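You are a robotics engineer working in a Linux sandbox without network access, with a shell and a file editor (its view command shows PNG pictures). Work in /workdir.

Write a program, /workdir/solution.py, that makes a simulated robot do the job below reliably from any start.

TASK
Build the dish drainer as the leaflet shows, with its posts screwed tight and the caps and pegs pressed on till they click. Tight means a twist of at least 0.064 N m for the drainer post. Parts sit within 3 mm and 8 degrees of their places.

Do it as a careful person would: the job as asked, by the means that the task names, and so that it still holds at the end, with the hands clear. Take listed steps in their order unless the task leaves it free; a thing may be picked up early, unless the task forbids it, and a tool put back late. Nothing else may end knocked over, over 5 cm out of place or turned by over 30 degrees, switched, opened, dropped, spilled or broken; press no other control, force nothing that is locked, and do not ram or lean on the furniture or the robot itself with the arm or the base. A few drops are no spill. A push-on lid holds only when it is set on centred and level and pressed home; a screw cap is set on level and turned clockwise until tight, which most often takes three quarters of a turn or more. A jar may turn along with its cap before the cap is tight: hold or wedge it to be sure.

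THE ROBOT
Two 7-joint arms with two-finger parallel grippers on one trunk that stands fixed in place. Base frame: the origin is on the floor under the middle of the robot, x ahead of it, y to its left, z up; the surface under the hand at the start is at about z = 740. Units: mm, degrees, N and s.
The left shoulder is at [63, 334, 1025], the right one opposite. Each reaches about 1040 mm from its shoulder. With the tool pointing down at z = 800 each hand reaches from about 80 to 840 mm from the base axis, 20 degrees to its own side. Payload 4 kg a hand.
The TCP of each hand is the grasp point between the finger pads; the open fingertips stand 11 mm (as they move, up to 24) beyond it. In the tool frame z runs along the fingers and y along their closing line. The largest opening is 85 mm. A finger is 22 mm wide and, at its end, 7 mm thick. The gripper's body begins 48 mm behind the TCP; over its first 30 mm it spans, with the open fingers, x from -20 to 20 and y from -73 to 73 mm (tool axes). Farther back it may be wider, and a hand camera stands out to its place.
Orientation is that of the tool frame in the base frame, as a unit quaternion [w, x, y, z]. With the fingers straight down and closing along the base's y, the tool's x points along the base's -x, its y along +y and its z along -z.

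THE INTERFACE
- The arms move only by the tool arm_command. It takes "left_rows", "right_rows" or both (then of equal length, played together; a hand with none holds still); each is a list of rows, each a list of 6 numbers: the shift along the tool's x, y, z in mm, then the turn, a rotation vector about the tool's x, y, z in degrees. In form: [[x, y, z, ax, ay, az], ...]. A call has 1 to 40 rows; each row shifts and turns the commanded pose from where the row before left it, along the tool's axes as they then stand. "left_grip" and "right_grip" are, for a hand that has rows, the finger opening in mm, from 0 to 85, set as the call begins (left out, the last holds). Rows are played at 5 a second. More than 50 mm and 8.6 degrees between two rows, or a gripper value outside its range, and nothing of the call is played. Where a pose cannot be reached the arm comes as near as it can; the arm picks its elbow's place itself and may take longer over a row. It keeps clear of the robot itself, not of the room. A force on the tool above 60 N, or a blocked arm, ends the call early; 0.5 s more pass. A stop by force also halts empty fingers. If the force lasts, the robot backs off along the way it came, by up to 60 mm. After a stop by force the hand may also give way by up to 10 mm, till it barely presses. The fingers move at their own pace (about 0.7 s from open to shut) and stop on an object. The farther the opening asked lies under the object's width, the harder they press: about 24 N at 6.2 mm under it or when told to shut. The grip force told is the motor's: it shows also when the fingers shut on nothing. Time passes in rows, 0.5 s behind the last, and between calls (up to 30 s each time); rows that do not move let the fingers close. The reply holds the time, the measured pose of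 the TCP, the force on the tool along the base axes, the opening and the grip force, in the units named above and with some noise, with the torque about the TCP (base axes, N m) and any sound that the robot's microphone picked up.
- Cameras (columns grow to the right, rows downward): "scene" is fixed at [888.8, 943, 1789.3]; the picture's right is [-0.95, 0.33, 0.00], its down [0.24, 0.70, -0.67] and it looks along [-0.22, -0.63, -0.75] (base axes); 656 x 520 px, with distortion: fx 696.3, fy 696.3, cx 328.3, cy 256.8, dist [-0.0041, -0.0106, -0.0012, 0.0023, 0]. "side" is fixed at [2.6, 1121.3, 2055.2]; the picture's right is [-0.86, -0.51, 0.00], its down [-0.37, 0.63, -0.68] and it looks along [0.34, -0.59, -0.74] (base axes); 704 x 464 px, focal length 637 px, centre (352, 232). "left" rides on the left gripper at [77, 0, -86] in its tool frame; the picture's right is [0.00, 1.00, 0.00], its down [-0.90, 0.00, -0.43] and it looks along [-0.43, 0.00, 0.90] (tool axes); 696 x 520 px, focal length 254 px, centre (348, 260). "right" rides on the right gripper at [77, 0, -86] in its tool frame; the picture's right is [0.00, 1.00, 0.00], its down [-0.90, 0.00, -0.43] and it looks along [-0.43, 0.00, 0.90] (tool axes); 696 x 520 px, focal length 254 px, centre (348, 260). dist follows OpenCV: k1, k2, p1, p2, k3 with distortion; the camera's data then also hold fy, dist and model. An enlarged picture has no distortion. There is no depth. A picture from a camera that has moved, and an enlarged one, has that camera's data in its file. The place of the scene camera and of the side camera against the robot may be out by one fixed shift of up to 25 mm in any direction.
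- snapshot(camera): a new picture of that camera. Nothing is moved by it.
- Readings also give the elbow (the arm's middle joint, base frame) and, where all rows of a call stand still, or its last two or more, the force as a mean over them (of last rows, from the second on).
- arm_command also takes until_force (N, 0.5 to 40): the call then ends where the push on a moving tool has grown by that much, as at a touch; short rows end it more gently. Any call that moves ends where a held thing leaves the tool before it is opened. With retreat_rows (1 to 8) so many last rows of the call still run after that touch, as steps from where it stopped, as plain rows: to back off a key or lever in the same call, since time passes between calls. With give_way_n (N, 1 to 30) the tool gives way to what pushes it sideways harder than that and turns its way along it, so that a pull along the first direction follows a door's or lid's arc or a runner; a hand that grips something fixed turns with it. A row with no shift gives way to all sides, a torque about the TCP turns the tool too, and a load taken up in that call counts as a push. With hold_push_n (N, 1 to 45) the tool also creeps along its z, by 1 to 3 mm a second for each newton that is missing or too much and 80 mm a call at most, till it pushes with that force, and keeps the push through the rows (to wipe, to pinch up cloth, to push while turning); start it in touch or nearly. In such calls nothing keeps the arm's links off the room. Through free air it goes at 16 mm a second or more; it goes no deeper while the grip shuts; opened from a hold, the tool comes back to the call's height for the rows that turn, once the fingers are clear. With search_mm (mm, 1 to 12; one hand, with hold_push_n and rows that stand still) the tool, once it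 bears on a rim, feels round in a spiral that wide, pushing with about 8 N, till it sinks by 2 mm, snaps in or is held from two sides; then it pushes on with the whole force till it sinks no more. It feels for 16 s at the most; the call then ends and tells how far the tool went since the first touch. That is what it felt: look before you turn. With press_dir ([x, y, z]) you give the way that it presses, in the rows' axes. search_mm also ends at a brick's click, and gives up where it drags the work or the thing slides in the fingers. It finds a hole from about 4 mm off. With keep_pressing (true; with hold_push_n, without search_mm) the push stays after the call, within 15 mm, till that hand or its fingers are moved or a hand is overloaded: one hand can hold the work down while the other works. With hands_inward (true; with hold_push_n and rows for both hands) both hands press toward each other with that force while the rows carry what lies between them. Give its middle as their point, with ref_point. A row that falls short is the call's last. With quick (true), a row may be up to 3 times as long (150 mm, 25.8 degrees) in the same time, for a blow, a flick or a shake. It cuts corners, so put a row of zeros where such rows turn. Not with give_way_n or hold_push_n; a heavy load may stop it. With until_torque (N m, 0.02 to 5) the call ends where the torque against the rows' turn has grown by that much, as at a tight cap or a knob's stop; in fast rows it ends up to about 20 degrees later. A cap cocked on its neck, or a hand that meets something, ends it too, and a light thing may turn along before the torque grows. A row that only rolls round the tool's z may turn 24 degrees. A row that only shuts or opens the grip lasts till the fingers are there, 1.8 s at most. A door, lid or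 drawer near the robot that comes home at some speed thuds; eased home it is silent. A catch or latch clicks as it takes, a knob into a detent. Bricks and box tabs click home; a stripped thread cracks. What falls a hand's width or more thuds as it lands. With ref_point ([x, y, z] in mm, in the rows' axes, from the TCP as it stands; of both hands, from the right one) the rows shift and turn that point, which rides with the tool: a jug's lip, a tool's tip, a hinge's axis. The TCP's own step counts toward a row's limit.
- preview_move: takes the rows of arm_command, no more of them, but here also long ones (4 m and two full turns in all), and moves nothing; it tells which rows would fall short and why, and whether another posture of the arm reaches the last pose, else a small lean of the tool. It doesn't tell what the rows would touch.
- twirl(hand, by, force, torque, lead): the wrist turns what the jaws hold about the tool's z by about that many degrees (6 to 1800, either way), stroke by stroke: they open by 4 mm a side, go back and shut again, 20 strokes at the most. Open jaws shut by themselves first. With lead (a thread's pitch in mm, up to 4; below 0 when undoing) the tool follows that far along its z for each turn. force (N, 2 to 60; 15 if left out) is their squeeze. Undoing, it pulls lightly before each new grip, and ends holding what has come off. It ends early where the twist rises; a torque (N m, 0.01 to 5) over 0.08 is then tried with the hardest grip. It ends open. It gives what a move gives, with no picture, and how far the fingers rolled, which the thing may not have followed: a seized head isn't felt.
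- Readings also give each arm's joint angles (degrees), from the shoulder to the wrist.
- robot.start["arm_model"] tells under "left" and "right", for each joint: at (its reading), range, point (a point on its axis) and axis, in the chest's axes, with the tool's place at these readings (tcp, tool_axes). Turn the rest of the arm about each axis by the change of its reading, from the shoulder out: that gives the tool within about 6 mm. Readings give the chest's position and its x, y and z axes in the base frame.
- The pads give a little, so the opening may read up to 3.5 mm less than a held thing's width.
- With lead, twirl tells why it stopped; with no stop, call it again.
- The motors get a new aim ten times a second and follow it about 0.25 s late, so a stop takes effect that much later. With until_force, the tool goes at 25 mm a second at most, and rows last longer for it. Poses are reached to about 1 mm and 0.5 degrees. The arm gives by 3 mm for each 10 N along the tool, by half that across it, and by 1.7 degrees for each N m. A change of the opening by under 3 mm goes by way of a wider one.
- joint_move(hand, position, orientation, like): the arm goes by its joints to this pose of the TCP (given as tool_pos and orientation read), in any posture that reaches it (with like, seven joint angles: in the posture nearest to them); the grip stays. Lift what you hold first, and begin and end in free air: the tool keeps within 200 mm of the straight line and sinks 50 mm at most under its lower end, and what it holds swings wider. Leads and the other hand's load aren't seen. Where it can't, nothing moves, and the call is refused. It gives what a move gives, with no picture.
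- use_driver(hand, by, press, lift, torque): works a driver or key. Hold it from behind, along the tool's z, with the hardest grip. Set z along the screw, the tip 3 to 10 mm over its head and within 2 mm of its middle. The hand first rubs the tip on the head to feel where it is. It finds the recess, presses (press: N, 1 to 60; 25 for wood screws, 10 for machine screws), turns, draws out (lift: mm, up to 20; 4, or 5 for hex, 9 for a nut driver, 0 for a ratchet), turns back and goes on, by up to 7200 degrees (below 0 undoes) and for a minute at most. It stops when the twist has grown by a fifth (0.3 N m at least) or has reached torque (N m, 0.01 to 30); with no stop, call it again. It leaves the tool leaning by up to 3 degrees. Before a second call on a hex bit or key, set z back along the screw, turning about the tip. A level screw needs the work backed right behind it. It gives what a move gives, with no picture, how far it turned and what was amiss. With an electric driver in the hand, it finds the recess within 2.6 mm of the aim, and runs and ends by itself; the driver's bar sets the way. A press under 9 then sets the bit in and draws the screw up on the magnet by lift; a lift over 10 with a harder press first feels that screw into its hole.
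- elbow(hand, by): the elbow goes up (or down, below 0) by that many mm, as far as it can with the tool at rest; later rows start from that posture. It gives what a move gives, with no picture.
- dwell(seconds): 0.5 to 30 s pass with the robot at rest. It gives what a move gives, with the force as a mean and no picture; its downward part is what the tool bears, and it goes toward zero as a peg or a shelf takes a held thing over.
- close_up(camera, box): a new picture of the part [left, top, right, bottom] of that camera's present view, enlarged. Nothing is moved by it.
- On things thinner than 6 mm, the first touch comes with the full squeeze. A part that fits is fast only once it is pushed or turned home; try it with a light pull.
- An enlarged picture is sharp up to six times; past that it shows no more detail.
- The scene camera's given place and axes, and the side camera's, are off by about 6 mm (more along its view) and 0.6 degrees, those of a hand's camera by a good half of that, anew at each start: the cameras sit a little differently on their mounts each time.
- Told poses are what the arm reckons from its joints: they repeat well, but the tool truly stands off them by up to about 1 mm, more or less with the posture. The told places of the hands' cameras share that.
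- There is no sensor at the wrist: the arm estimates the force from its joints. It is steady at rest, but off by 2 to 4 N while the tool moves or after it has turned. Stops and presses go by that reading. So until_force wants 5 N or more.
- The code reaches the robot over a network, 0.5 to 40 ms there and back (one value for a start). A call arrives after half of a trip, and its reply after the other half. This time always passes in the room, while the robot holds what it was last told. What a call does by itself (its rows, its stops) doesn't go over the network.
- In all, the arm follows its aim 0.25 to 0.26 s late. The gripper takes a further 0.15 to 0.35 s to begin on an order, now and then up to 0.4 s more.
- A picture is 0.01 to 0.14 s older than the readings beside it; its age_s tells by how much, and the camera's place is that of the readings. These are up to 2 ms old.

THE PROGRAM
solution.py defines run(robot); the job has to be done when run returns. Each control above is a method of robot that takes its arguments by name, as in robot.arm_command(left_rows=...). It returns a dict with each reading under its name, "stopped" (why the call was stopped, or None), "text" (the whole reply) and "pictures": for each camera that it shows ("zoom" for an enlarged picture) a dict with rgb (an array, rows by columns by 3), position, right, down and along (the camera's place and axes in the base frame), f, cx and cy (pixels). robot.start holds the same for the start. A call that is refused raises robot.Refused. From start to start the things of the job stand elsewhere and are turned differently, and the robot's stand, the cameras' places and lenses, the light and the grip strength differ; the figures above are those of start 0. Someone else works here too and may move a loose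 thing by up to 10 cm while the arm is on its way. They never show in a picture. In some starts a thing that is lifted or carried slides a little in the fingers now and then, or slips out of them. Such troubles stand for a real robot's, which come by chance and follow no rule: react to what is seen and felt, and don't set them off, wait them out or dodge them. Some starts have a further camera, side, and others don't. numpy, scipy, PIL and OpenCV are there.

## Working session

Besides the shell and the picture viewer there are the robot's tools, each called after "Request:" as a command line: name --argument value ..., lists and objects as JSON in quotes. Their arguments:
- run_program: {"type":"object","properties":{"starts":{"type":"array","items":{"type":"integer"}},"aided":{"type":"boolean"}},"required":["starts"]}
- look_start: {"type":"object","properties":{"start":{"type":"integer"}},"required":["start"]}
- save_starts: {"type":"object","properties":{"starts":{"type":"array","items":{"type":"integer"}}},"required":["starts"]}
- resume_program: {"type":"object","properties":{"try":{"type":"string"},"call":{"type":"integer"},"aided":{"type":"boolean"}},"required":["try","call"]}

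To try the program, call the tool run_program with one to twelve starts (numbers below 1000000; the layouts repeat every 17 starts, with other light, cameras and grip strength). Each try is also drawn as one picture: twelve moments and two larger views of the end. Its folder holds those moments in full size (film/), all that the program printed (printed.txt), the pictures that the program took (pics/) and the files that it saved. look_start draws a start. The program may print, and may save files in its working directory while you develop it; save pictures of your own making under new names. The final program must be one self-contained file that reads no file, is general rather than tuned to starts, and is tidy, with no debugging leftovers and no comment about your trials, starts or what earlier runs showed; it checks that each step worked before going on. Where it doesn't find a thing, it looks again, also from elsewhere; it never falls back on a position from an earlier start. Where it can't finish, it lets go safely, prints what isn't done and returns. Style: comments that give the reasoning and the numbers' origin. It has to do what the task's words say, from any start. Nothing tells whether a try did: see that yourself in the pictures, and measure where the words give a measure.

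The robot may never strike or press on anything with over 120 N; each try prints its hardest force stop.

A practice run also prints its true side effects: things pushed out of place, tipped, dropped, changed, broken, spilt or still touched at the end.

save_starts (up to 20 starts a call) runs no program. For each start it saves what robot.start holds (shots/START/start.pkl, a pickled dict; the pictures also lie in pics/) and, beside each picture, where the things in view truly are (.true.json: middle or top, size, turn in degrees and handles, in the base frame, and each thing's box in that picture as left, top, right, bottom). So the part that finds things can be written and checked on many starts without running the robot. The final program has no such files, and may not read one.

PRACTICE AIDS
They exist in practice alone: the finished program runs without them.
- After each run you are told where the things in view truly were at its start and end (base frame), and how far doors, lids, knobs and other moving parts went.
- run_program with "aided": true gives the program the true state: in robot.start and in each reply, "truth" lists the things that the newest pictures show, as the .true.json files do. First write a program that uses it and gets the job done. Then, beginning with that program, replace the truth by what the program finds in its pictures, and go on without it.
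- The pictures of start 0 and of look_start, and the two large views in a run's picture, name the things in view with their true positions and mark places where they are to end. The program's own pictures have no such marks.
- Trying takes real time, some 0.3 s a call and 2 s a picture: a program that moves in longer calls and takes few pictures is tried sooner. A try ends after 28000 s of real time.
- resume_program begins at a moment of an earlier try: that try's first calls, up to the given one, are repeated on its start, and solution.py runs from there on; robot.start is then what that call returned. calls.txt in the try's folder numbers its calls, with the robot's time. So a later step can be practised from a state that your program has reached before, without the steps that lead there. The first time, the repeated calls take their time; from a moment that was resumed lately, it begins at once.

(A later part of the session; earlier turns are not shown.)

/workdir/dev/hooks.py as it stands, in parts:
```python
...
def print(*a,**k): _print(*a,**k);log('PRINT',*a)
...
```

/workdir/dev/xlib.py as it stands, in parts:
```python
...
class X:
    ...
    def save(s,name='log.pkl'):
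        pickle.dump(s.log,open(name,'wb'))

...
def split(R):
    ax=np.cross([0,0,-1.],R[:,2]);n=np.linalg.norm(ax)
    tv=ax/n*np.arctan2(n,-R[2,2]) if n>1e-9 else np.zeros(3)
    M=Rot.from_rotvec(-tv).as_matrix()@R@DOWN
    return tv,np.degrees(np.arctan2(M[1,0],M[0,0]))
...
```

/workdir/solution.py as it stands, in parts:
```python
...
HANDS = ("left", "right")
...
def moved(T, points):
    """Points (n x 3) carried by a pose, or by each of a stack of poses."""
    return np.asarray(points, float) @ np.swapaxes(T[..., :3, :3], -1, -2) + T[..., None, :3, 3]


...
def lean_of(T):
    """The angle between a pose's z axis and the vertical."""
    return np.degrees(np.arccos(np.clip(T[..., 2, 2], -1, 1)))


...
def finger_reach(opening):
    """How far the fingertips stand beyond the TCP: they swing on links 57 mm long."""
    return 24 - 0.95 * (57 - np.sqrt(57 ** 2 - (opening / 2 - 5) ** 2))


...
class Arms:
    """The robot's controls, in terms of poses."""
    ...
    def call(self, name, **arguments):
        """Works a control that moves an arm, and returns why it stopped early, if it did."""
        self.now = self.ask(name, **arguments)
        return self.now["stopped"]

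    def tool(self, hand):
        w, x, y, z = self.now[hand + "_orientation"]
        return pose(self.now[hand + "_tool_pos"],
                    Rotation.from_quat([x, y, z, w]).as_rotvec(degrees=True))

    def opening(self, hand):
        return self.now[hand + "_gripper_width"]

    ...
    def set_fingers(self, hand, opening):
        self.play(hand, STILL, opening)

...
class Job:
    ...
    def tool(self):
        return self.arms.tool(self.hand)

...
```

View /workdir/tmp/ends027.png

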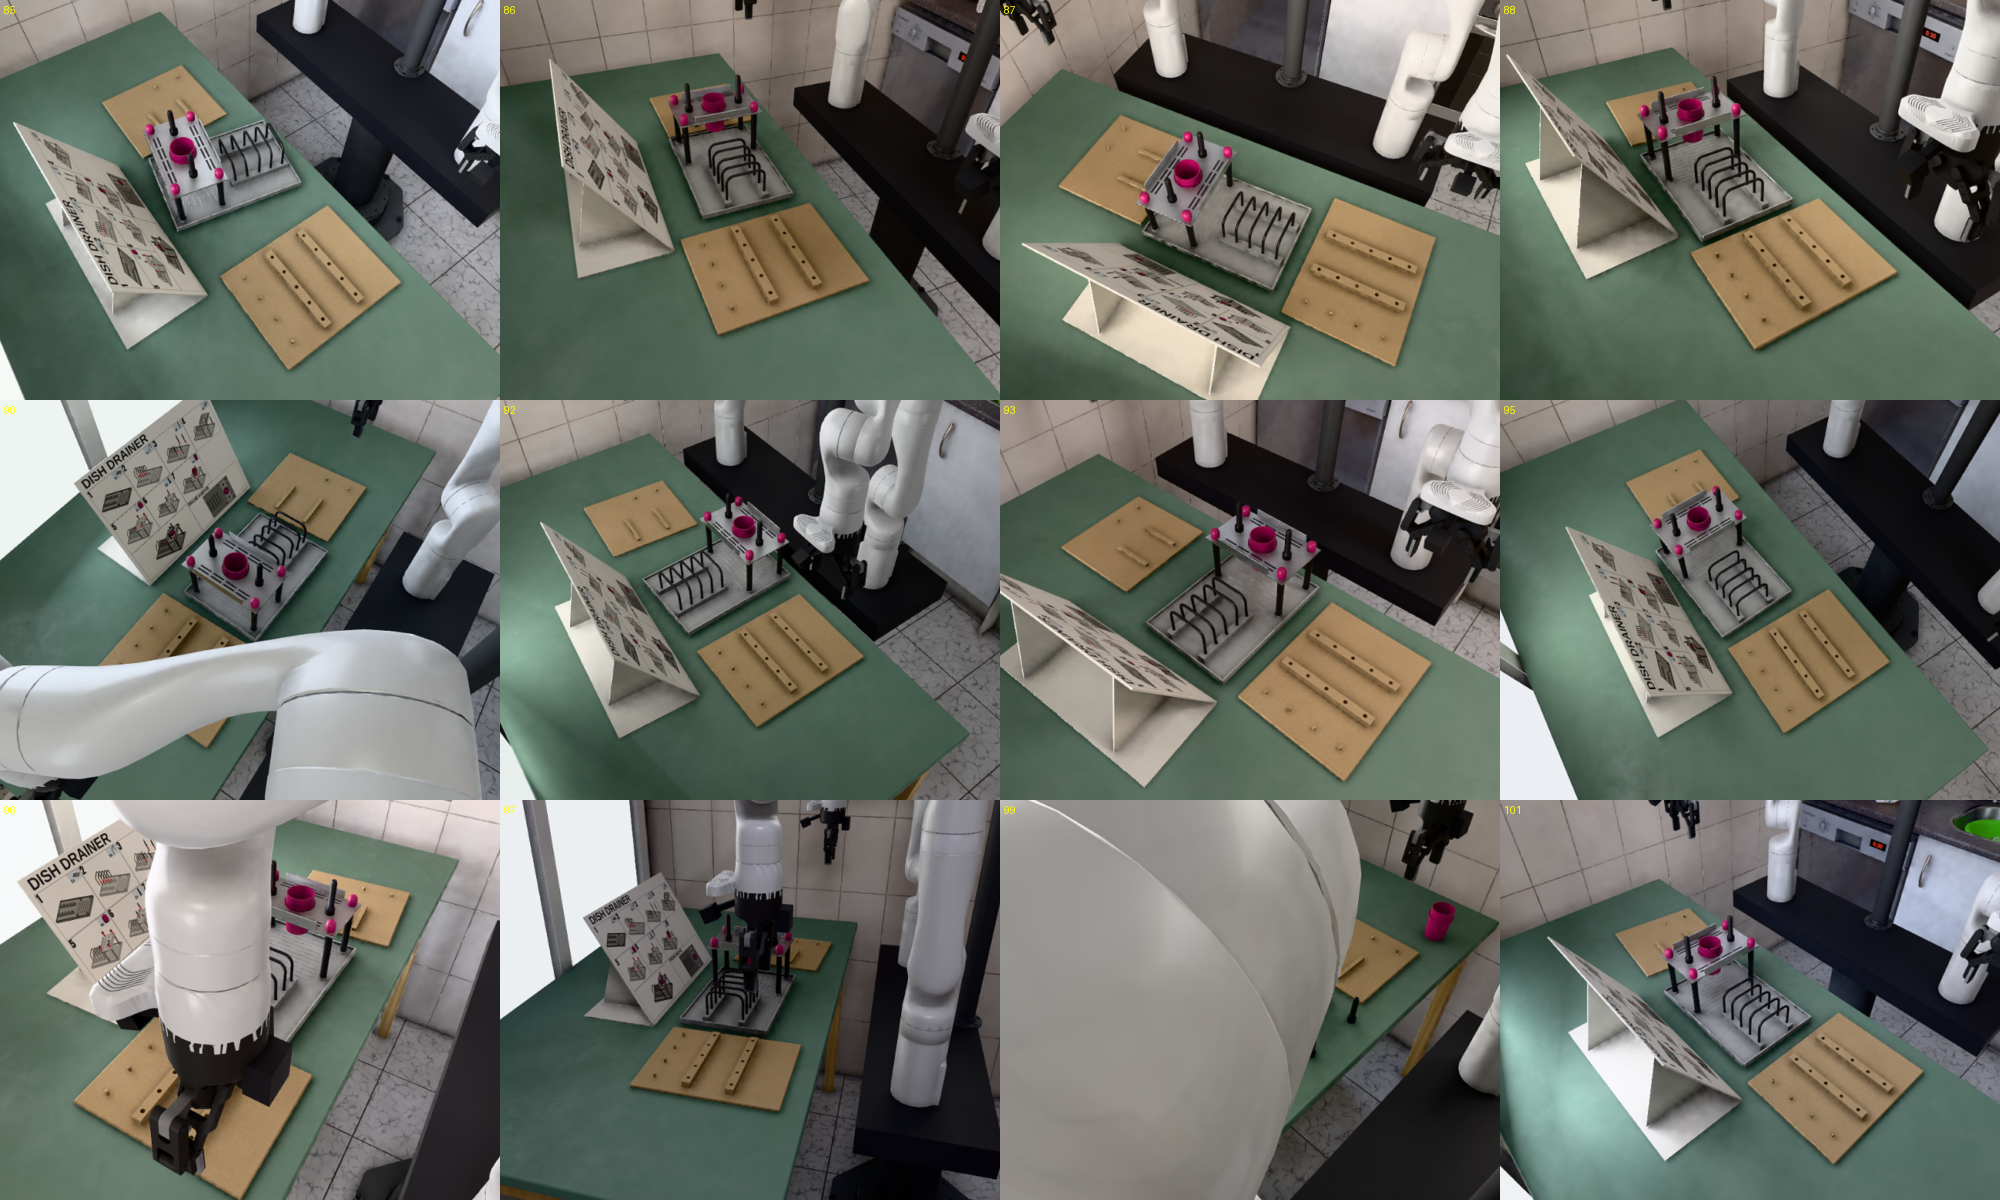

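```bash
cd /workdir; python3 - <<'E'
from PIL import Image, ImageDraw
import glob,os
W,H=464,347
S=[96,97,99]
im=Image.new('RGB',(W*4,H*3))
for r,s in enumerate(S):
    fs=sorted(glob.glob(f'runs/027_start{s}/pics/*.png'),key=lambda f:int(os.path.basename(f).split('_')[0]))[-4:]
    for c,f in enumerate(fs):
        a=Image.open(f).convert('RGB').resize((W,H))
        ImageDraw.Draw(a).text((4,4),f'{s} {os.path.basename(f)}',fill=(255,255,0))
        im.paste(a,(W*c,H*r))
im.save('tmp/ends027b.png')
E
```

```text
(no output)
```

View /workdir/tmp/ends027b.png

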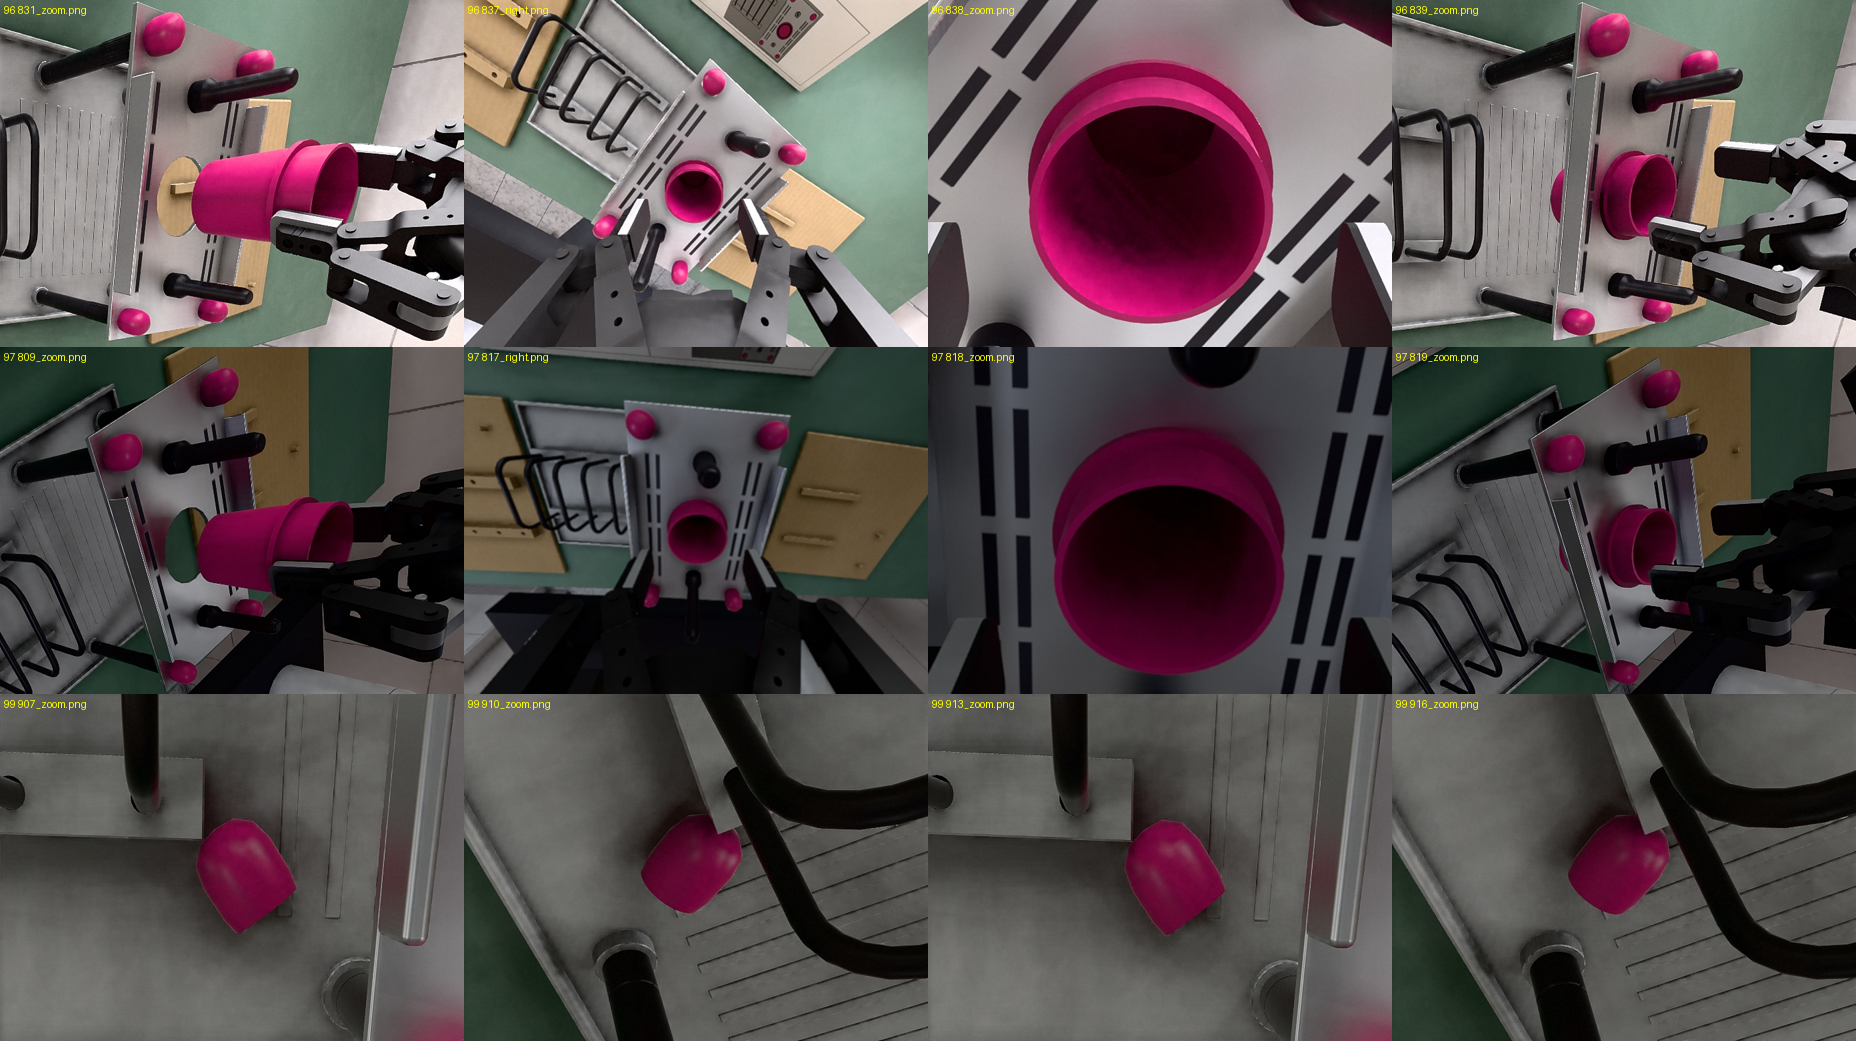

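```bash
cd /workdir; for s in 85 86 87 88 90 92 93 95 96 97 99 101; do echo -n "$s: twirl calls at "; grep twirl runs/027_start$s/calls.txt | awk '{printf "%s(%ds) ", $1, $2}'; cmp -s runs/027_start$s/solution.py solution.py && echo " same file" || echo " DIFFERENT"; done; python3 -m py_compile solution.py && echo compiles; grep -n "open(\|pickle\|truth\|imwrite\|imread\|np.load\|np.save" solution.py
```

```text
85: twirl calls at 307(436s) 470(741s) 538(869s)  same file
86: twirl calls at 308(429s) 377(552s) 447(681s) 516(805s)  same file
87: twirl calls at 324(460s) 389(583s) 454(705s) 519(827s)  same file
88: twirl calls at 316(430s) 381(555s) 447(676s) 514(795s)  same file
90: twirl calls at 348(486s) 415(607s) 482(727s) 548(845s)  same file
92: twirl calls at 317(427s) 384(540s) 448(652s) 515(772s)  same file
93: twirl calls at 319(434s) 384(545s) 451(663s) 515(773s)  same file
95: twirl calls at 314(430s) 382(556s) 451(685s) 520(813s)  same file
96: twirl calls at 314(429s) 382(556s) 451(680s) 519(805s)  same file
97: twirl calls at 317(439s) 389(568s) 455(689s) 521(807s)  same file
99: twirl calls at 309(430s) 379(562s) 450(690s) 521(819s)  same file
101: twirl calls at 316(440s) 385(565s) 458(696s) 525(822s)  same file
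compiles
```

```bash
cd /workdir; ls runs/026_start68 | head -20; grep twirl runs/026_start68/calls.txt; cat dev/hooks.py 2>/dev/null | head -80; cat build.sh; sed -n 300,410p runs/027_start85/calls.txt | awk '{printf "%s:%s:%s ", $1,$2,$4}'; echo; cat src/d_arms.py
```

```text
calls.txt
f
film
film.png
log.txt
pics
printed.txt
solution.py
state0105.gz
state0139.gz
state0177.gz
state0210.gz
state0245.gz
state0278.gz
state0350.gz
state0450.gz
state0518.gz
state0589.gz
state0626.gz
state0656.gz
346 499.5 s twirl
514 808.3 s twirl
585 934.1 s twirl


# ======== DEV HOOKS
import pickle, os, time, sys, json, traceback, inspect, gzip
np.set_printoptions(precision=1, suppress=True, linewidth=200)
class D: n=0; t=0; pic=0; job=None; fit=0; views=[]; quiet=0; t0=time.time(); takes={}
LOG=open('log.txt','w',buffering=1)
def log(*a): _print('%4d %6.1f'%(D.n,D.t),*a,file=LOG)
_print=print
def print(*a,**k): _print(*a,**k);log('PRINT',*a)
def ps(T): return '%s %s'%(T[:3,3],turn_of(T))
def tl(T):
    t,y=tilt_and_yaw(T);return '%s y%.0f t%s'%(T[:3,3],y,t[:2].round())
class Rob:
    def __init__(s,r): s.r=r;s.start=r.start;s.Refused=r.Refused
    def __getattr__(s,name):
        def f(**k):
            r=getattr(s.r,name)(**k);D.n+=1
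            if name not in('snapshot','close_up'):
                D.t=r['t'];h=k.get('hand') or ('left' if 'left_rows' in k else 'right')
                ex=[l for l in r['text'].split('\n') if not l.startswith(('left_','right_','chest','t:')) and 'joints allow' not in l]
                w,x,y,z=r[h+'_orientation'];T=pose(r[h+'_tool_pos'],Rotation.from_quat([x,y,z,w]).as_rotvec(degrees=True))
                st=[fr.function for fr in inspect.stack(0)[2:9] if fr.function not in('ask','call','play','follow')][:2]
                log(h[0],'/'.join(st),len(k.get(h+'_rows',[])) or name,{a:b for a,b in k.items() if a in('hold_push_n','search_mm',h+'_grip')} or '',tl(T),'F',r[h+'_contact_force'],'w',r[h+'_gripper_width'],r[h+'_finger_force'],'j7 %.0f ey %.0f j1 %.0f'%(r[h+'_joint angles'][6],r[h+'_elbow'][1],r[h+'_joint angles'][0]),'!! '+' | '.join(ex) if ex else '')
            elif 'heard' in r['text']: log('picture !!',r['text'][-80:])
            return r
        return f
_look=Arms.look
def look(s,hand,points=None):
    v=_look(s,hand,points);v.n=D.n;v.hand=hand
    os.makedirs('v',exist_ok=True)
    pickle.dump(v.__dict__|{'lens':v.lens.__dict__,'signs':None},open('v/%04d.pkl'%D.n,'wb'))
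    log('look',hand,'f%.0f'%v.focal);return v
Arms.look=look
SH={s.name:s for s in (BASE,HOOP,POST,CAP,PEG,CUP,SHELF,LEAFLET)}
_fit=fit
def fit(shape,guess,views,spread,axes=None,known=()):
    f=_fit(shape,guess,views,spread,axes,known);who=inspect.stack(0)[1].function
    if who=='<genexpr>': who='slid'
    if who not in('find','find_drainer','refit_cap'):
        D.fit+=1;d=shape.centre(f.pose)-shape.centre(guess);r=turn_of(f.pose@inverse(guess))
        if axes is not None: d,r=d@axes[:3,:3],r@axes[:3,:3]
        log('  fit#%d'%D.fit,who,shape.name,[v.n for v in views],'a%.2f n%d'%(f.agreement,f.count),'c',shape.centre(f.pose),'lean %.1f'%lean_of(f.pose),'d',d,r)
        os.makedirs('f',exist_ok=True)
        pickle.dump(dict(shape=shape.name,marks=shape.marks if shape.name not in SH else None,screens=shape.screens,guess=guess,views=[(v.n,v.told,v.hand_pieces[8:],v.lens.error) for v in views],spread=spread,axes=axes,known=[k.astype(np.float32) for k in known],pose=f.pose),open('f/%04d.pkl'%D.fit,'wb'))
    return f
def fs(shape,f): return 'a%.2f n%d c%s lean %.0f'%(f.agreement,f.count,shape.centre(f.pose),lean_of(f.pose))
_find=find
def find(shape,views,table,area,known,wanted,heights=None):
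    t=time.time();fallen=heights is not None;r=_find(shape,views,table,area,known,wanted,heights)
    log('  find',shape.name,fallen,[v.n for v in views][:4],'%.0fs'%(time.time()-t),' | '.join(fs(shape,f) for f in r));return r
find.__name__='find'
def wrap(cls,name,show):
    old=getattr(cls,name)
    def new(s,*a,**k):
        t=time.time();r=old(s,*a,**k);log('  >',name,show(s,r,*a,**k),'%.0fs'%(time.time()-t) if name=='plan' else '');return r
    setattr(cls,name,new)
wrap(Bench,'examine',lambda s,r,p:'%s %s c%s lean %.0f yaw %.0f'%(r,p.shape.name,p.centre,lean_of(p.pose),yaw_of(p.pose)))
wrap(Bench,'find_drainer',lambda s,r,*a:'%s %s'%(r,r and ps(s.base)))
wrap(Job,'plan_pull',lambda s,m:m and (m[0],tl(m[1]),m[2][:3,3]))
wrap(Job,'plan_push',lambda s,m:m and (m[0],tl(m[1]),m[2][:3,3]))
wrap(Job,'plan',lambda s,m,goal,entry:m and (m.hand,round(m.cost,1),m.goal is goal or ('RESCUE' if m.goal is None else ps(m.goal)),tl(m.pick),ps(inverse(s.part.pose)@m.pick),m.gap))
wrap(Job,'sits',lambda s,r,seat,T,h=4:'%s %s %s'%(inspect.stack(0)[2].function,r,np.array(s.miss(seat,T))))
def state(j):
    b=j.bench
    return dict(n=D.n,table=b.table,ground=b.ground,base=b.base,leaflet=b.leaflet,loose=[(p.shape.name,p.pose) for p in b.loose],fitted=[(s.name,T) for s,T in b.fitted],lenses={h:l.__dict__ for h,l in j.arms.lenses.items()},clicks=j.arms.clicks,seats={k.name:v for k,v in j.seats.items()})
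def restore(j,S):
    b=j.bench;b.table,b.ground,b.base,b.leaflet=S['table'],S['ground'],S['base'],S['leaflet'];D.n=S['n']
    b.loose=[Part(SH[n],T) for n,T in S['loose']];b.fitted=[(SH[n],T) for n,T in S['fitted']];j.clicks=j.arms.clicks=S.get('clicks',0)
    for h in HANDS: j.arms.lenses[h].__dict__.update(S['lenses'][h])
    D.skip=len(b.fitted);j.prepare=lambda:None;j.seats={SH[k]:v for k,v in S['seats'].items()} if 'seats' in S else {t.shape:t.seats for t in STEPS}
D.skip=0
_install=Job.install
class Stop(BaseException): pass
def install(s,step,seat):
    D.number=seat
    if D.skip: D.skip-=1;return
    pickle.dump(state(s),gzip.open('state%04d.gz'%D.n,'wb'))
    log('==== install',step.shape.name,len(s.bench.fitted),'real %.0f'%(time.time()-D.t0))
    if not s.bench.fitted: log('parts',*['\n      %s %s lean %.0f'%(p.shape.name,p.centre,lean_of(p.pose)) for p in s.bench.loose],'\n base',ps(s.bench.base),'leaflet',ps(s.bench.leaflet),[ps(l.error) for l in s.arms.lenses.values()])
#!/bin/bash
# ./build.sh            final program
# ./build.sh '{"stop":3}'   dev build with that config (stop, resume, drop{name:[k]}, height, aside, goon, omit)
cd /workdir; cat src/[a-f]_*.py > solution.py
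if [ -n "$1" ]; then printf '\n\nCFG = %s\n' "$1" >> solution.py; cat dev/hooks.py >> solution.py; fi
python3 -m py_compile solution.py && rm -rf __pycache__
300:410.1:arm_command 301:414.4:arm_command 302:415.8:arm_command 303:419.9:arm_command 304:421.0:arm_command 305:423.9:arm_command 306:424.8:arm_command 307:436.4:twirl 308:437.9:arm_command 309:438.0:snapshot 310:438.0:close_up 311:438.1:close_up 312:440.7:arm_command 313:442.6:arm_command 314:442.6:close_up 315:443.8:arm_command 316:444.9:arm_command 317:445.0:close_up 318:447.1:arm_command 319:448.2:arm_command 320:448.2:close_up 321:451.2:arm_command 322:452.5:arm_command 323:454.0:arm_command 324:454.9:arm_command 325:458.3:arm_command 326:460.1:arm_command 327:461.1:arm_command 328:463.8:arm_command 329:465.2:arm_command 330:466.9:arm_command 331:468.0:arm_command 332:468.0:snapshot 333:468.1:close_up 334:468.1:close_up 335:469.6:arm_command 336:471.5:arm_command 337:474.0:arm_command 338:474.0:snapshot 339:474.1:close_up 340:474.1:close_up 341:477.0:arm_command 342:478.6:arm_command 343:479.5:arm_command 344:481.3:arm_command 345:482.4:arm_command 346:483.2:arm_command 347:484.4:arm_command 348:485.7:arm_command 349:488.0:arm_command 350:488.9:arm_command 351:490.2:arm_command 352:494.0:arm_command 353:495.1:arm_command 354:499.0:arm_command 355:500.3:arm_command 356:504.0:arm_command 357:505.2:arm_command 358:509.1:arm_command 359:510.4:arm_command 360:514.2:arm_command 361:515.5:arm_command 362:519.5:arm_command 363:520.6:arm_command 364:524.3:arm_command 365:525.4:arm_command 366:529.4:arm_command 367:530.5:arm_command 368:534.2:arm_command 369:535.3:arm_command 370:539.2:arm_command 371:540.6:arm_command 372:544.3:arm_command 373:545.4:arm_command 374:549.3:arm_command 375:550.7:arm_command 376:554.4:arm_command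 377:555.5:arm_command 378:559.4:arm_command 379:560.8:arm_command 380:564.5:arm_command 381:565.6:arm_command 382:569.5:arm_command 383:570.8:arm_command 384:574.6:arm_command 385:575.7:arm_command 386:579.6:arm_command 387:580.9:arm_command 388:584.8:arm_command 389:585.9:arm_command 390:589.8:arm_command 391:591.1:arm_command 392:594.9:arm_command 393:596.0:arm_command 394:599.9:arm_command 395:601.2:arm_command 396:604.9:arm_command 397:606.0:arm_command 398:610.0:arm_command 399:611.1:arm_command 400:614.8:arm_command 401:615.9:arm_command 402:617.5:arm_command 403:617.5:snapshot 404:617.5:close_up 405:617.6:close_up 406:618.6:arm_command 407:620.2:arm_command 408:621.4:arm_command 409:621.4:close_up 410:623.2:arm_command 


# ---------------------------------------------------------------------------- arms

class Setback(Exception):
    """A step went wrong; looking again and trying anew may mend it."""


# Paces, as mm and degrees to a row. A plain row may have 50 and 8.6, a quick one three times that.
# The arm is 3.3 N/mm stiff and stops 0.25 s after 60 N, so at GENTLE a blow stays under 120 N.
BRISK, STEADY, LADEN, GENTLE, SLOW, CREEP = (80, 16), (40, 8), (25, 8), (12, 4), (5, 1), (2.5, 1)
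STILL = [[0.0] * 6]
# The arm's force reading is off by up to 4 N while it moves; a touch is twice that.
TOUCH = 8


def rows_through(poses, pace):
    """Rows that lead through these poses at an even pace."""
    distances, angles = apart(poses[:-1], poses[1:])
    clock = np.r_[0, np.cumsum(np.maximum(distances / pace[0], angles / pace[1]) + 1e-6)]
    ticks = np.linspace(0, clock[-1], int(clock[-1]) + 2)
    stops = pose(np.stack([np.interp(ticks, clock, poses[:, k, 3]) for k in range(3)], 1))
    stops[:, :3, :3] = Slerp(clock, Rotation.from_matrix(poses[:, :3, :3]))(ticks).as_matrix()
    steps = inverse(stops[:-1]) @ stops[1:]
    return np.c_[steps[:, :3, 3], turn_of(steps)].tolist()


class Arms:
    """The robot's controls, in terms of poses."""

    def __init__(self, robot):
        self.robot, self.now = robot, robot.start
        self.lenses = {hand: Lens() for hand in HANDS}
        self.clicks = 0     # parts heard to snap on, less those heard to pop off

    def ask(self, name, **arguments):
        """Works a control and listens."""
        try:
            reply = getattr(self.robot, name)(**arguments)
        except self.robot.Refused as refusal:
            raise Setback(f"{name} was refused: {refusal}") from refusal
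        heard = " ".join(line for line in reply["text"].splitlines() if line.startswith("heard"))
        self.clicks += heard.count("snap") + heard.count("click") - heard.count("pop")
        return reply

    def call(self, name, **arguments):
        """Works a control that moves an arm, and returns why it stopped early, if it did."""
        self.now = self.ask(name, **arguments)
        return self.now["stopped"]

    def tool(self, hand):
        w, x, y, z = self.now[hand + "_orientation"]
        return pose(self.now[hand + "_tool_pos"],
                    Rotation.from_quat([x, y, z, w]).as_rotvec(degrees=True))

    def opening(self, hand):
        return self.now[hand + "_gripper_width"]

    def play(self, hand, rows, opening=None, **options):
        if opening is not None:
            options[hand + "_grip"] = float(np.clip(opening, 0, 85))
        for first in range(0, len(rows), 40):
            options[hand + "_rows"] = rows[first:first + 40]
            stopped = self.call("arm_command", **options)
            if stopped:
                return stopped
        return None

    def follow(self, hand, poses, pace, opening=None, rest=0):
        """Goes through these poses in free air, and then stands still for `rest` rows."""
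        rows = rows_through(np.array([self.tool(hand), *poses]), pace) + STILL * rest
        stopped = self.play(hand, rows, opening, quick=pace == BRISK)
        if stopped:
            raise Setback(f"the {hand} hand {stopped}")

    def settle(self, hand, goal, within=0.7):
        """Goes straight to a pose nearby, and makes up for what the joints' friction leaves."""
        for _ in range(3):
            distance, angle = apart(self.tool(hand), goal)
            if distance < within and angle < within:
                return
            self.follow(hand, [goal], GENTLE, rest=1)

    def rise(self, hand, height):
        """Goes straight up. After a push the first millimetres commanded only take that off."""
        self.settle(hand, raised(self.tool(hand), height), 4)

    def lower(self, hand, depth, pace=CREEP):
        """Goes straight down until it touches something; tells whether it did."""
        tool = self.tool(hand)
        rows = rows_through(np.array([tool, raised(tool, -depth)]), pace)
        return bool(self.play(hand, rows, until_force=TOUCH))

    def press(self, hand, force, seconds, **options):
        """Presses straight down with this force."""
        down = (self.tool(hand)[:3, :3].T @ -UP).tolist()
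        self.play(hand, STILL * round(5 * seconds), hold_push_n=force, press_dir=down, **options)

    def set_fingers(self, hand, opening):
        self.play(hand, STILL, opening)

    def mind_elbow(self, hand):
        """Rolls swing the elbow outward, where a wall may be, or back toward the mast between
        the shoulders; this puts it up again."""
        elbow, high = np.array(self.now[hand + "_elbow"]), high_elbow(hand, self.tool(hand))
        outward = SIDE[hand] * elbow[1] > 460 and SIDE[hand] * (elbow[1] - high[1]) > 90
        backward = norm(elbow[:2]) < 170 and elbow[0] < high[0] - 50
        if outward or backward:
            self.call("elbow", hand=hand, by=300)

    def is_wound(self, hand):
        """Where the elbow passes over the shoulder, joints 1 and 3 may swing round by half a
        turn. Joint 1 then meets its end as soon as the elbow has to go inward or outward."""
        return abs(self.now[hand + "_joint angles"][0]) > 105

    def unwind(self, hand):
        """For a parked hand: its elbow is right over the shoulder, so the hand hardly moves.
        Many postures are alike there, and the arm may settle on one that is still half wound."""
        for _ in range(3):
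            joints = self.now[hand + "_joint angles"]
            if abs(joints[0]) > 60:
                self.call("joint_move", hand=hand, position=self.now[hand + "_tool_pos"],
                          orientation=self.now[hand + "_orientation"],
                          like=[-22, 5, 0, joints[3], 0, joints[5], joints[6]])

    def way_to(self, hand, goal):
        return way_between(hand, self.tool(hand), goal, self.now[hand + "_joint angles"][6])

    def travel(self, hand, way, terrain, opening=None, load=None):
        """Goes straight up, along the way above the terrain, and straight down to its end;
        tells whether it got there."""
        goal = way[-1]
        for width in {round(each) for each in (self.opening(hand), opening) if each is not None}:
            way = flight(hand, way, terrain, width, load)
        if way[:, 2, 3].max() > 1200:
            raise Setback(f"there is no clear way for the {hand} hand")
        if apart(self.tool(hand), way[0])[0] > 3:
            self.follow(hand, way[:1], STEADY if load is None else LADEN)
        # The elbow swings by half the roll, so it is minded after each 70 degrees.
        legs = int(np.ptp(np.unwrap(posture(hand, way).roll, period=360)) / 70) + 1
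        for leg in np.array_split(way, legs):
            self.follow(hand, leg, BRISK if load is None else LADEN, opening)
            self.mind_elbow(hand)
        distance, angle = apart(self.tool(hand), way[-1])
        if distance < 10 and angle < 3:
            self.follow(hand, [way[-1], goal], GENTLE, rest=2)
            return True
        self.call("elbow", hand=hand, by=300)
        return False

    def look(self, hand, points=None):
        """A picture of this hand's camera, enlarged to these points if any are given."""
        eye = self.tool(hand) @ CAMERA
        if points is None:
            picture = self.ask("snapshot", camera=hand)["pictures"][hand]
        else:
            local = moved(inverse(eye), points)
            uv = PICTURE / 2 + FOCAL * local[:, :2] / np.maximum(local[:, 2:], 20)
            low, high = np.clip([uv.min(0) - 12, uv.max(0) + 12], 0, PICTURE)
            size = PICTURE * np.clip(((high - low) / PICTURE).max(), 0.2, 1)
            corner = np.clip((low + high - size) / 2, 0, PICTURE - size)
            box = [int(edge) for edge in (*corner, *(corner + size))]
            picture = self.ask("close_up", camera=hand, box=box)["pictures"]["zoom"]
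        # The picture tells its axes more finely than the quaternion does.
        axes = np.c_[picture["right"], picture["down"], picture["along"]]
        eye[:3, :3] = Rotation.from_matrix(axes).as_matrix()
        return View(picture, self.lenses[hand], eye, self.opening(hand))
```

```bash
cd /workdir; grep -n "def plan_stroke" -A32 src/c_plan.py; grep -n "def finger_reach" -A6 src/*.py
cp tmp/solution_027.py solution.py; cat >> solution.py <<'E'


def run(robot):
    arms = Arms(robot)
    hand = min(HANDS, key=lambda h: abs(arms.opening(h) - 13))
    T = arms.tool(hand)
    axis = moved(T, [(0, 0, finger_reach(14) - 15)])[0]
    def show(label):
        F, M = np.array(arms.now[hand + "_contact_force"]), np.array(arms.now[hand + "_torque"])
        lever = (arms.tool(hand)[:3, 3] - axis) / 1000
        print(label, hand, "tilt %.0f" % (180 - lean_of(arms.tool(hand))), "w", arms.opening(hand),
              "F", F, "M", M, "twist about post %.3f" % (M + np.cross(lever, F))[2])
    show("end of stroke")
    for _ in range(3):
        arms.call("dwell", seconds=1); show("held")
    arms.set_fingers(hand, 28)
    for _ in range(3):
        arms.call("dwell", seconds=1); show("open")
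E
```

```text
498:def plan_stroke(post, terrain, first_hand):
499-    """The hand, and its poses 10 degrees apart, for the best clockwise stroke on a post.
500-
501-    Where no hand reaches the post from straight above, a slanted one goes round like a crank."""
502-    best = (0, None, None)
503-    for hand, each in itertools.product(HANDS, GRIPS[POST][0][:len(SLANTS)]):
504-        tools = post @ spin(-10.0 * np.arange(36)) @ each.tool
505-        costs = strain(hand, tools)
506-        able = np.isfinite(costs) & (terrain.hand_clearance(tools, 14 + LEAVE_GAP, 6) > 5)
507-        slant = 180 - lean_of(tools[0])
508-        for first, count in itertools.product(range(36), range(5, 24)):
509-            steps = (first + np.arange(count)) % 36
510-            if able[steps].all() and np.abs(np.diff(posture(hand, tools[steps]).roll)).max() < 40:
511-                worth = (count * (3 if slant < 3 else 1) * (1.2 if hand == first_hand else 1)
512-                         / (1 + 0.1 * costs[steps].max()))
513-                if worth > best[0]:
514-                    best = (worth, hand, tools[steps])
515-    return best[1:]
516-
517-
518-def viewpoints(hand, target, distance):
519-    """Tool poses that show the target clear of the fingers, and their lines of sight."""
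520-    tilts = pose(turn=[(0, 0, 0), (0, 18, 0), (0, -18, 0), (18, 0, 0), (-18, 0, 0),
521-                       (0, 36, 0), (0, -36, 0), (36, 0, 0), (-36, 0, 0)])
522-    rays = np.array([(-x, y, 1) for x in (0, 0.35, 0.75) for y in (0, -0.35, 0.35)
523-                     if x < 0.7 or y == 0])
524-    tools = (spin(ROUND)[:, None] @ DOWN @ tilts).reshape(-1, 4, 4)
525-    sights = moved(tools, rays / norm(rays)[:, None])
526-    places = target - distance * sights - moved(tools, [CAMERA[:3, 3]])
527-    tools = (pose(places) @ tools[:, None]).reshape(-1, 4, 4)
528-    able = np.isfinite(strain(hand, tools))
529-    return tools[able], sights.reshape(-1, 3)[able]
src/a_shapes.py:223:def finger_reach(opening):
src/a_shapes.py-224-    """How far the fingertips stand beyond the TCP: they swing on links 57 mm long."""
src/a_shapes.py-225-    return 24 - 0.95 * (57 - np.sqrt(57 ** 2 - (opening / 2 - 5) ** 2))
src/a_shapes.py-226-
src/a_shapes.py-227-
src/a_shapes.py-228-def gripper_pieces(opening):
src/a_shapes.py-229-    """The fingers, and the rest of the hand, as convex pieces in the tool frame."""
```

Request:
resume_program --try "027_start85" --call 400

```text
start 85: the program ran to its end; ended at 625 s after 7 calls; force stops 0; side effects: none; picture: runs/028_start85/film.png
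truly, at the start (base frame, mm): drainer base middle [604.0, 0.0, 753.0], turned -11.0 degrees; plate hoop middle [605.0, 424.0, 789.0], turned -90.0 degrees; plate hoop middle [605.0, 382.0, 789.0], turned -90.0 degrees; plate hoop middle [605.0, 340.0, 789.0], turned -90.0 degrees; plate hoop middle [605.0, 298.0, 789.0], turned -90.0 degrees; plate hoop middle [605.0, 256.0, 789.0], turned -90.0 degrees; drainer shelf middle [780.0, -267.0, 757.0], turned -85.0 degrees; cutlery cup middle [406.0, -243.0, 783.0], turned 153.0 degrees; drainer post middle [725.0, 423.0, 812.0], turned -90.0 degrees; ball cap middle [437.0, 241.0, 751.0], turned 39.0 degrees; drainer post middle [725.0, 368.0, 812.0], turned -90.0 degrees; ball cap middle [640.0, 500.0, 751.0], turned -53.0 degrees; drainer post middle [725.0, 313.0, 812.0], turned -90.0 degrees; ball cap middle [466.0, 450.0, 759.0], turned 72.0 degrees; drainer post middle [725.0, 258.0, 812.0], turned -90.0 degrees; ball cap middle [638.0, 223.0, 759.0], turned -147.0 degrees
truly, at the end (base frame, mm): drainer base middle [604.0, -1.0, 753.0], turned -11.0 degrees; plate hoop middle [469.0, 27.0, 793.0], turned 169.0 degrees; plate hoop middle [499.0, 21.0, 793.0], turned 168.0 degrees; plate hoop middle [529.0, 15.0, 793.0], turned 169.0 degrees; plate hoop middle [562.0, 8.0, 793.0], turned 169.0 degrees; plate hoop middle [592.0, 2.0, 793.0], turned 169.0 degrees; drainer shelf middle [780.0, -267.0, 757.0], turned -85.0 degrees; cutlery cup middle [406.0, -243.0, 783.0], turned 153.0 degrees; drainer post middle [725.0, 423.0, 812.0], turned -90.0 degrees; ball cap middle [437.0, 241.0, 751.0], turned 39.0 degrees; drainer post middle [725.0, 368.0, 812.0], turned -90.0 degrees; ball cap middle [640.0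, 500.0, 751.0], turned -53.0 degrees; drainer post middle [757.0, 58.0, 822.0], turned -103.0 degrees; ball cap middle [466.0, 450.0, 759.0], turned 72.0 degrees; drainer post middle [722.0, -114.0, 822.0], turned -72.0 degrees; ball cap middle [638.0, 223.0, 759.0], turned -147.0 degrees
end of stroke left tilt 30 w 14.1 F [-5.2 -0.4 -0.5] M [-0.22 -0.51  0.66] twist about post 0.683
held left tilt 30 w 14.1 F [-5.4 -3.1  0.6] M [ 0.01 -0.44  0.55] twist about post 0.576
held left tilt 30 w 14.1 F [-5.1 -3.4  1.1] M [ 0.08 -0.41  0.49] twist about post 0.515
held left tilt 30 w 14.1 F [-5.1 -3.5  1.5] M [ 0.13 -0.39  0.47] twist about post 0.495
open left tilt 30 w 27.5 F [-3.7 -0.8 -1.9] M [-0.02 -0.56  0.36] twist about post 0.378
open left tilt 30 w 27.5 F [-4.1 -0.7 -1.8] M [-0.04 -0.62  0.36] twist about post 0.379
open left tilt 30 w 27.5 F [-3.6 -0.9 -2. ] M [-0.02 -0.56  0.36] twist about post 0.377
```

```bash
cd /workdir; cp tmp/solution_027.py solution.py; rm -rf __pycache__; cmp solution.py runs/027_start101/solution.py && echo "identical to the file of the last batch"; tail -4 solution.py; grep -c "DEV HOOKS" solution.py; wc -l solution.py
```

```text
identical to the file of the last batch

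def run(robot):
    left = Job(robot).build()
    print("Not done: " + ", ".join(left) + "." if left else "The dish drainer is built.")
0
2410 solution.py
```

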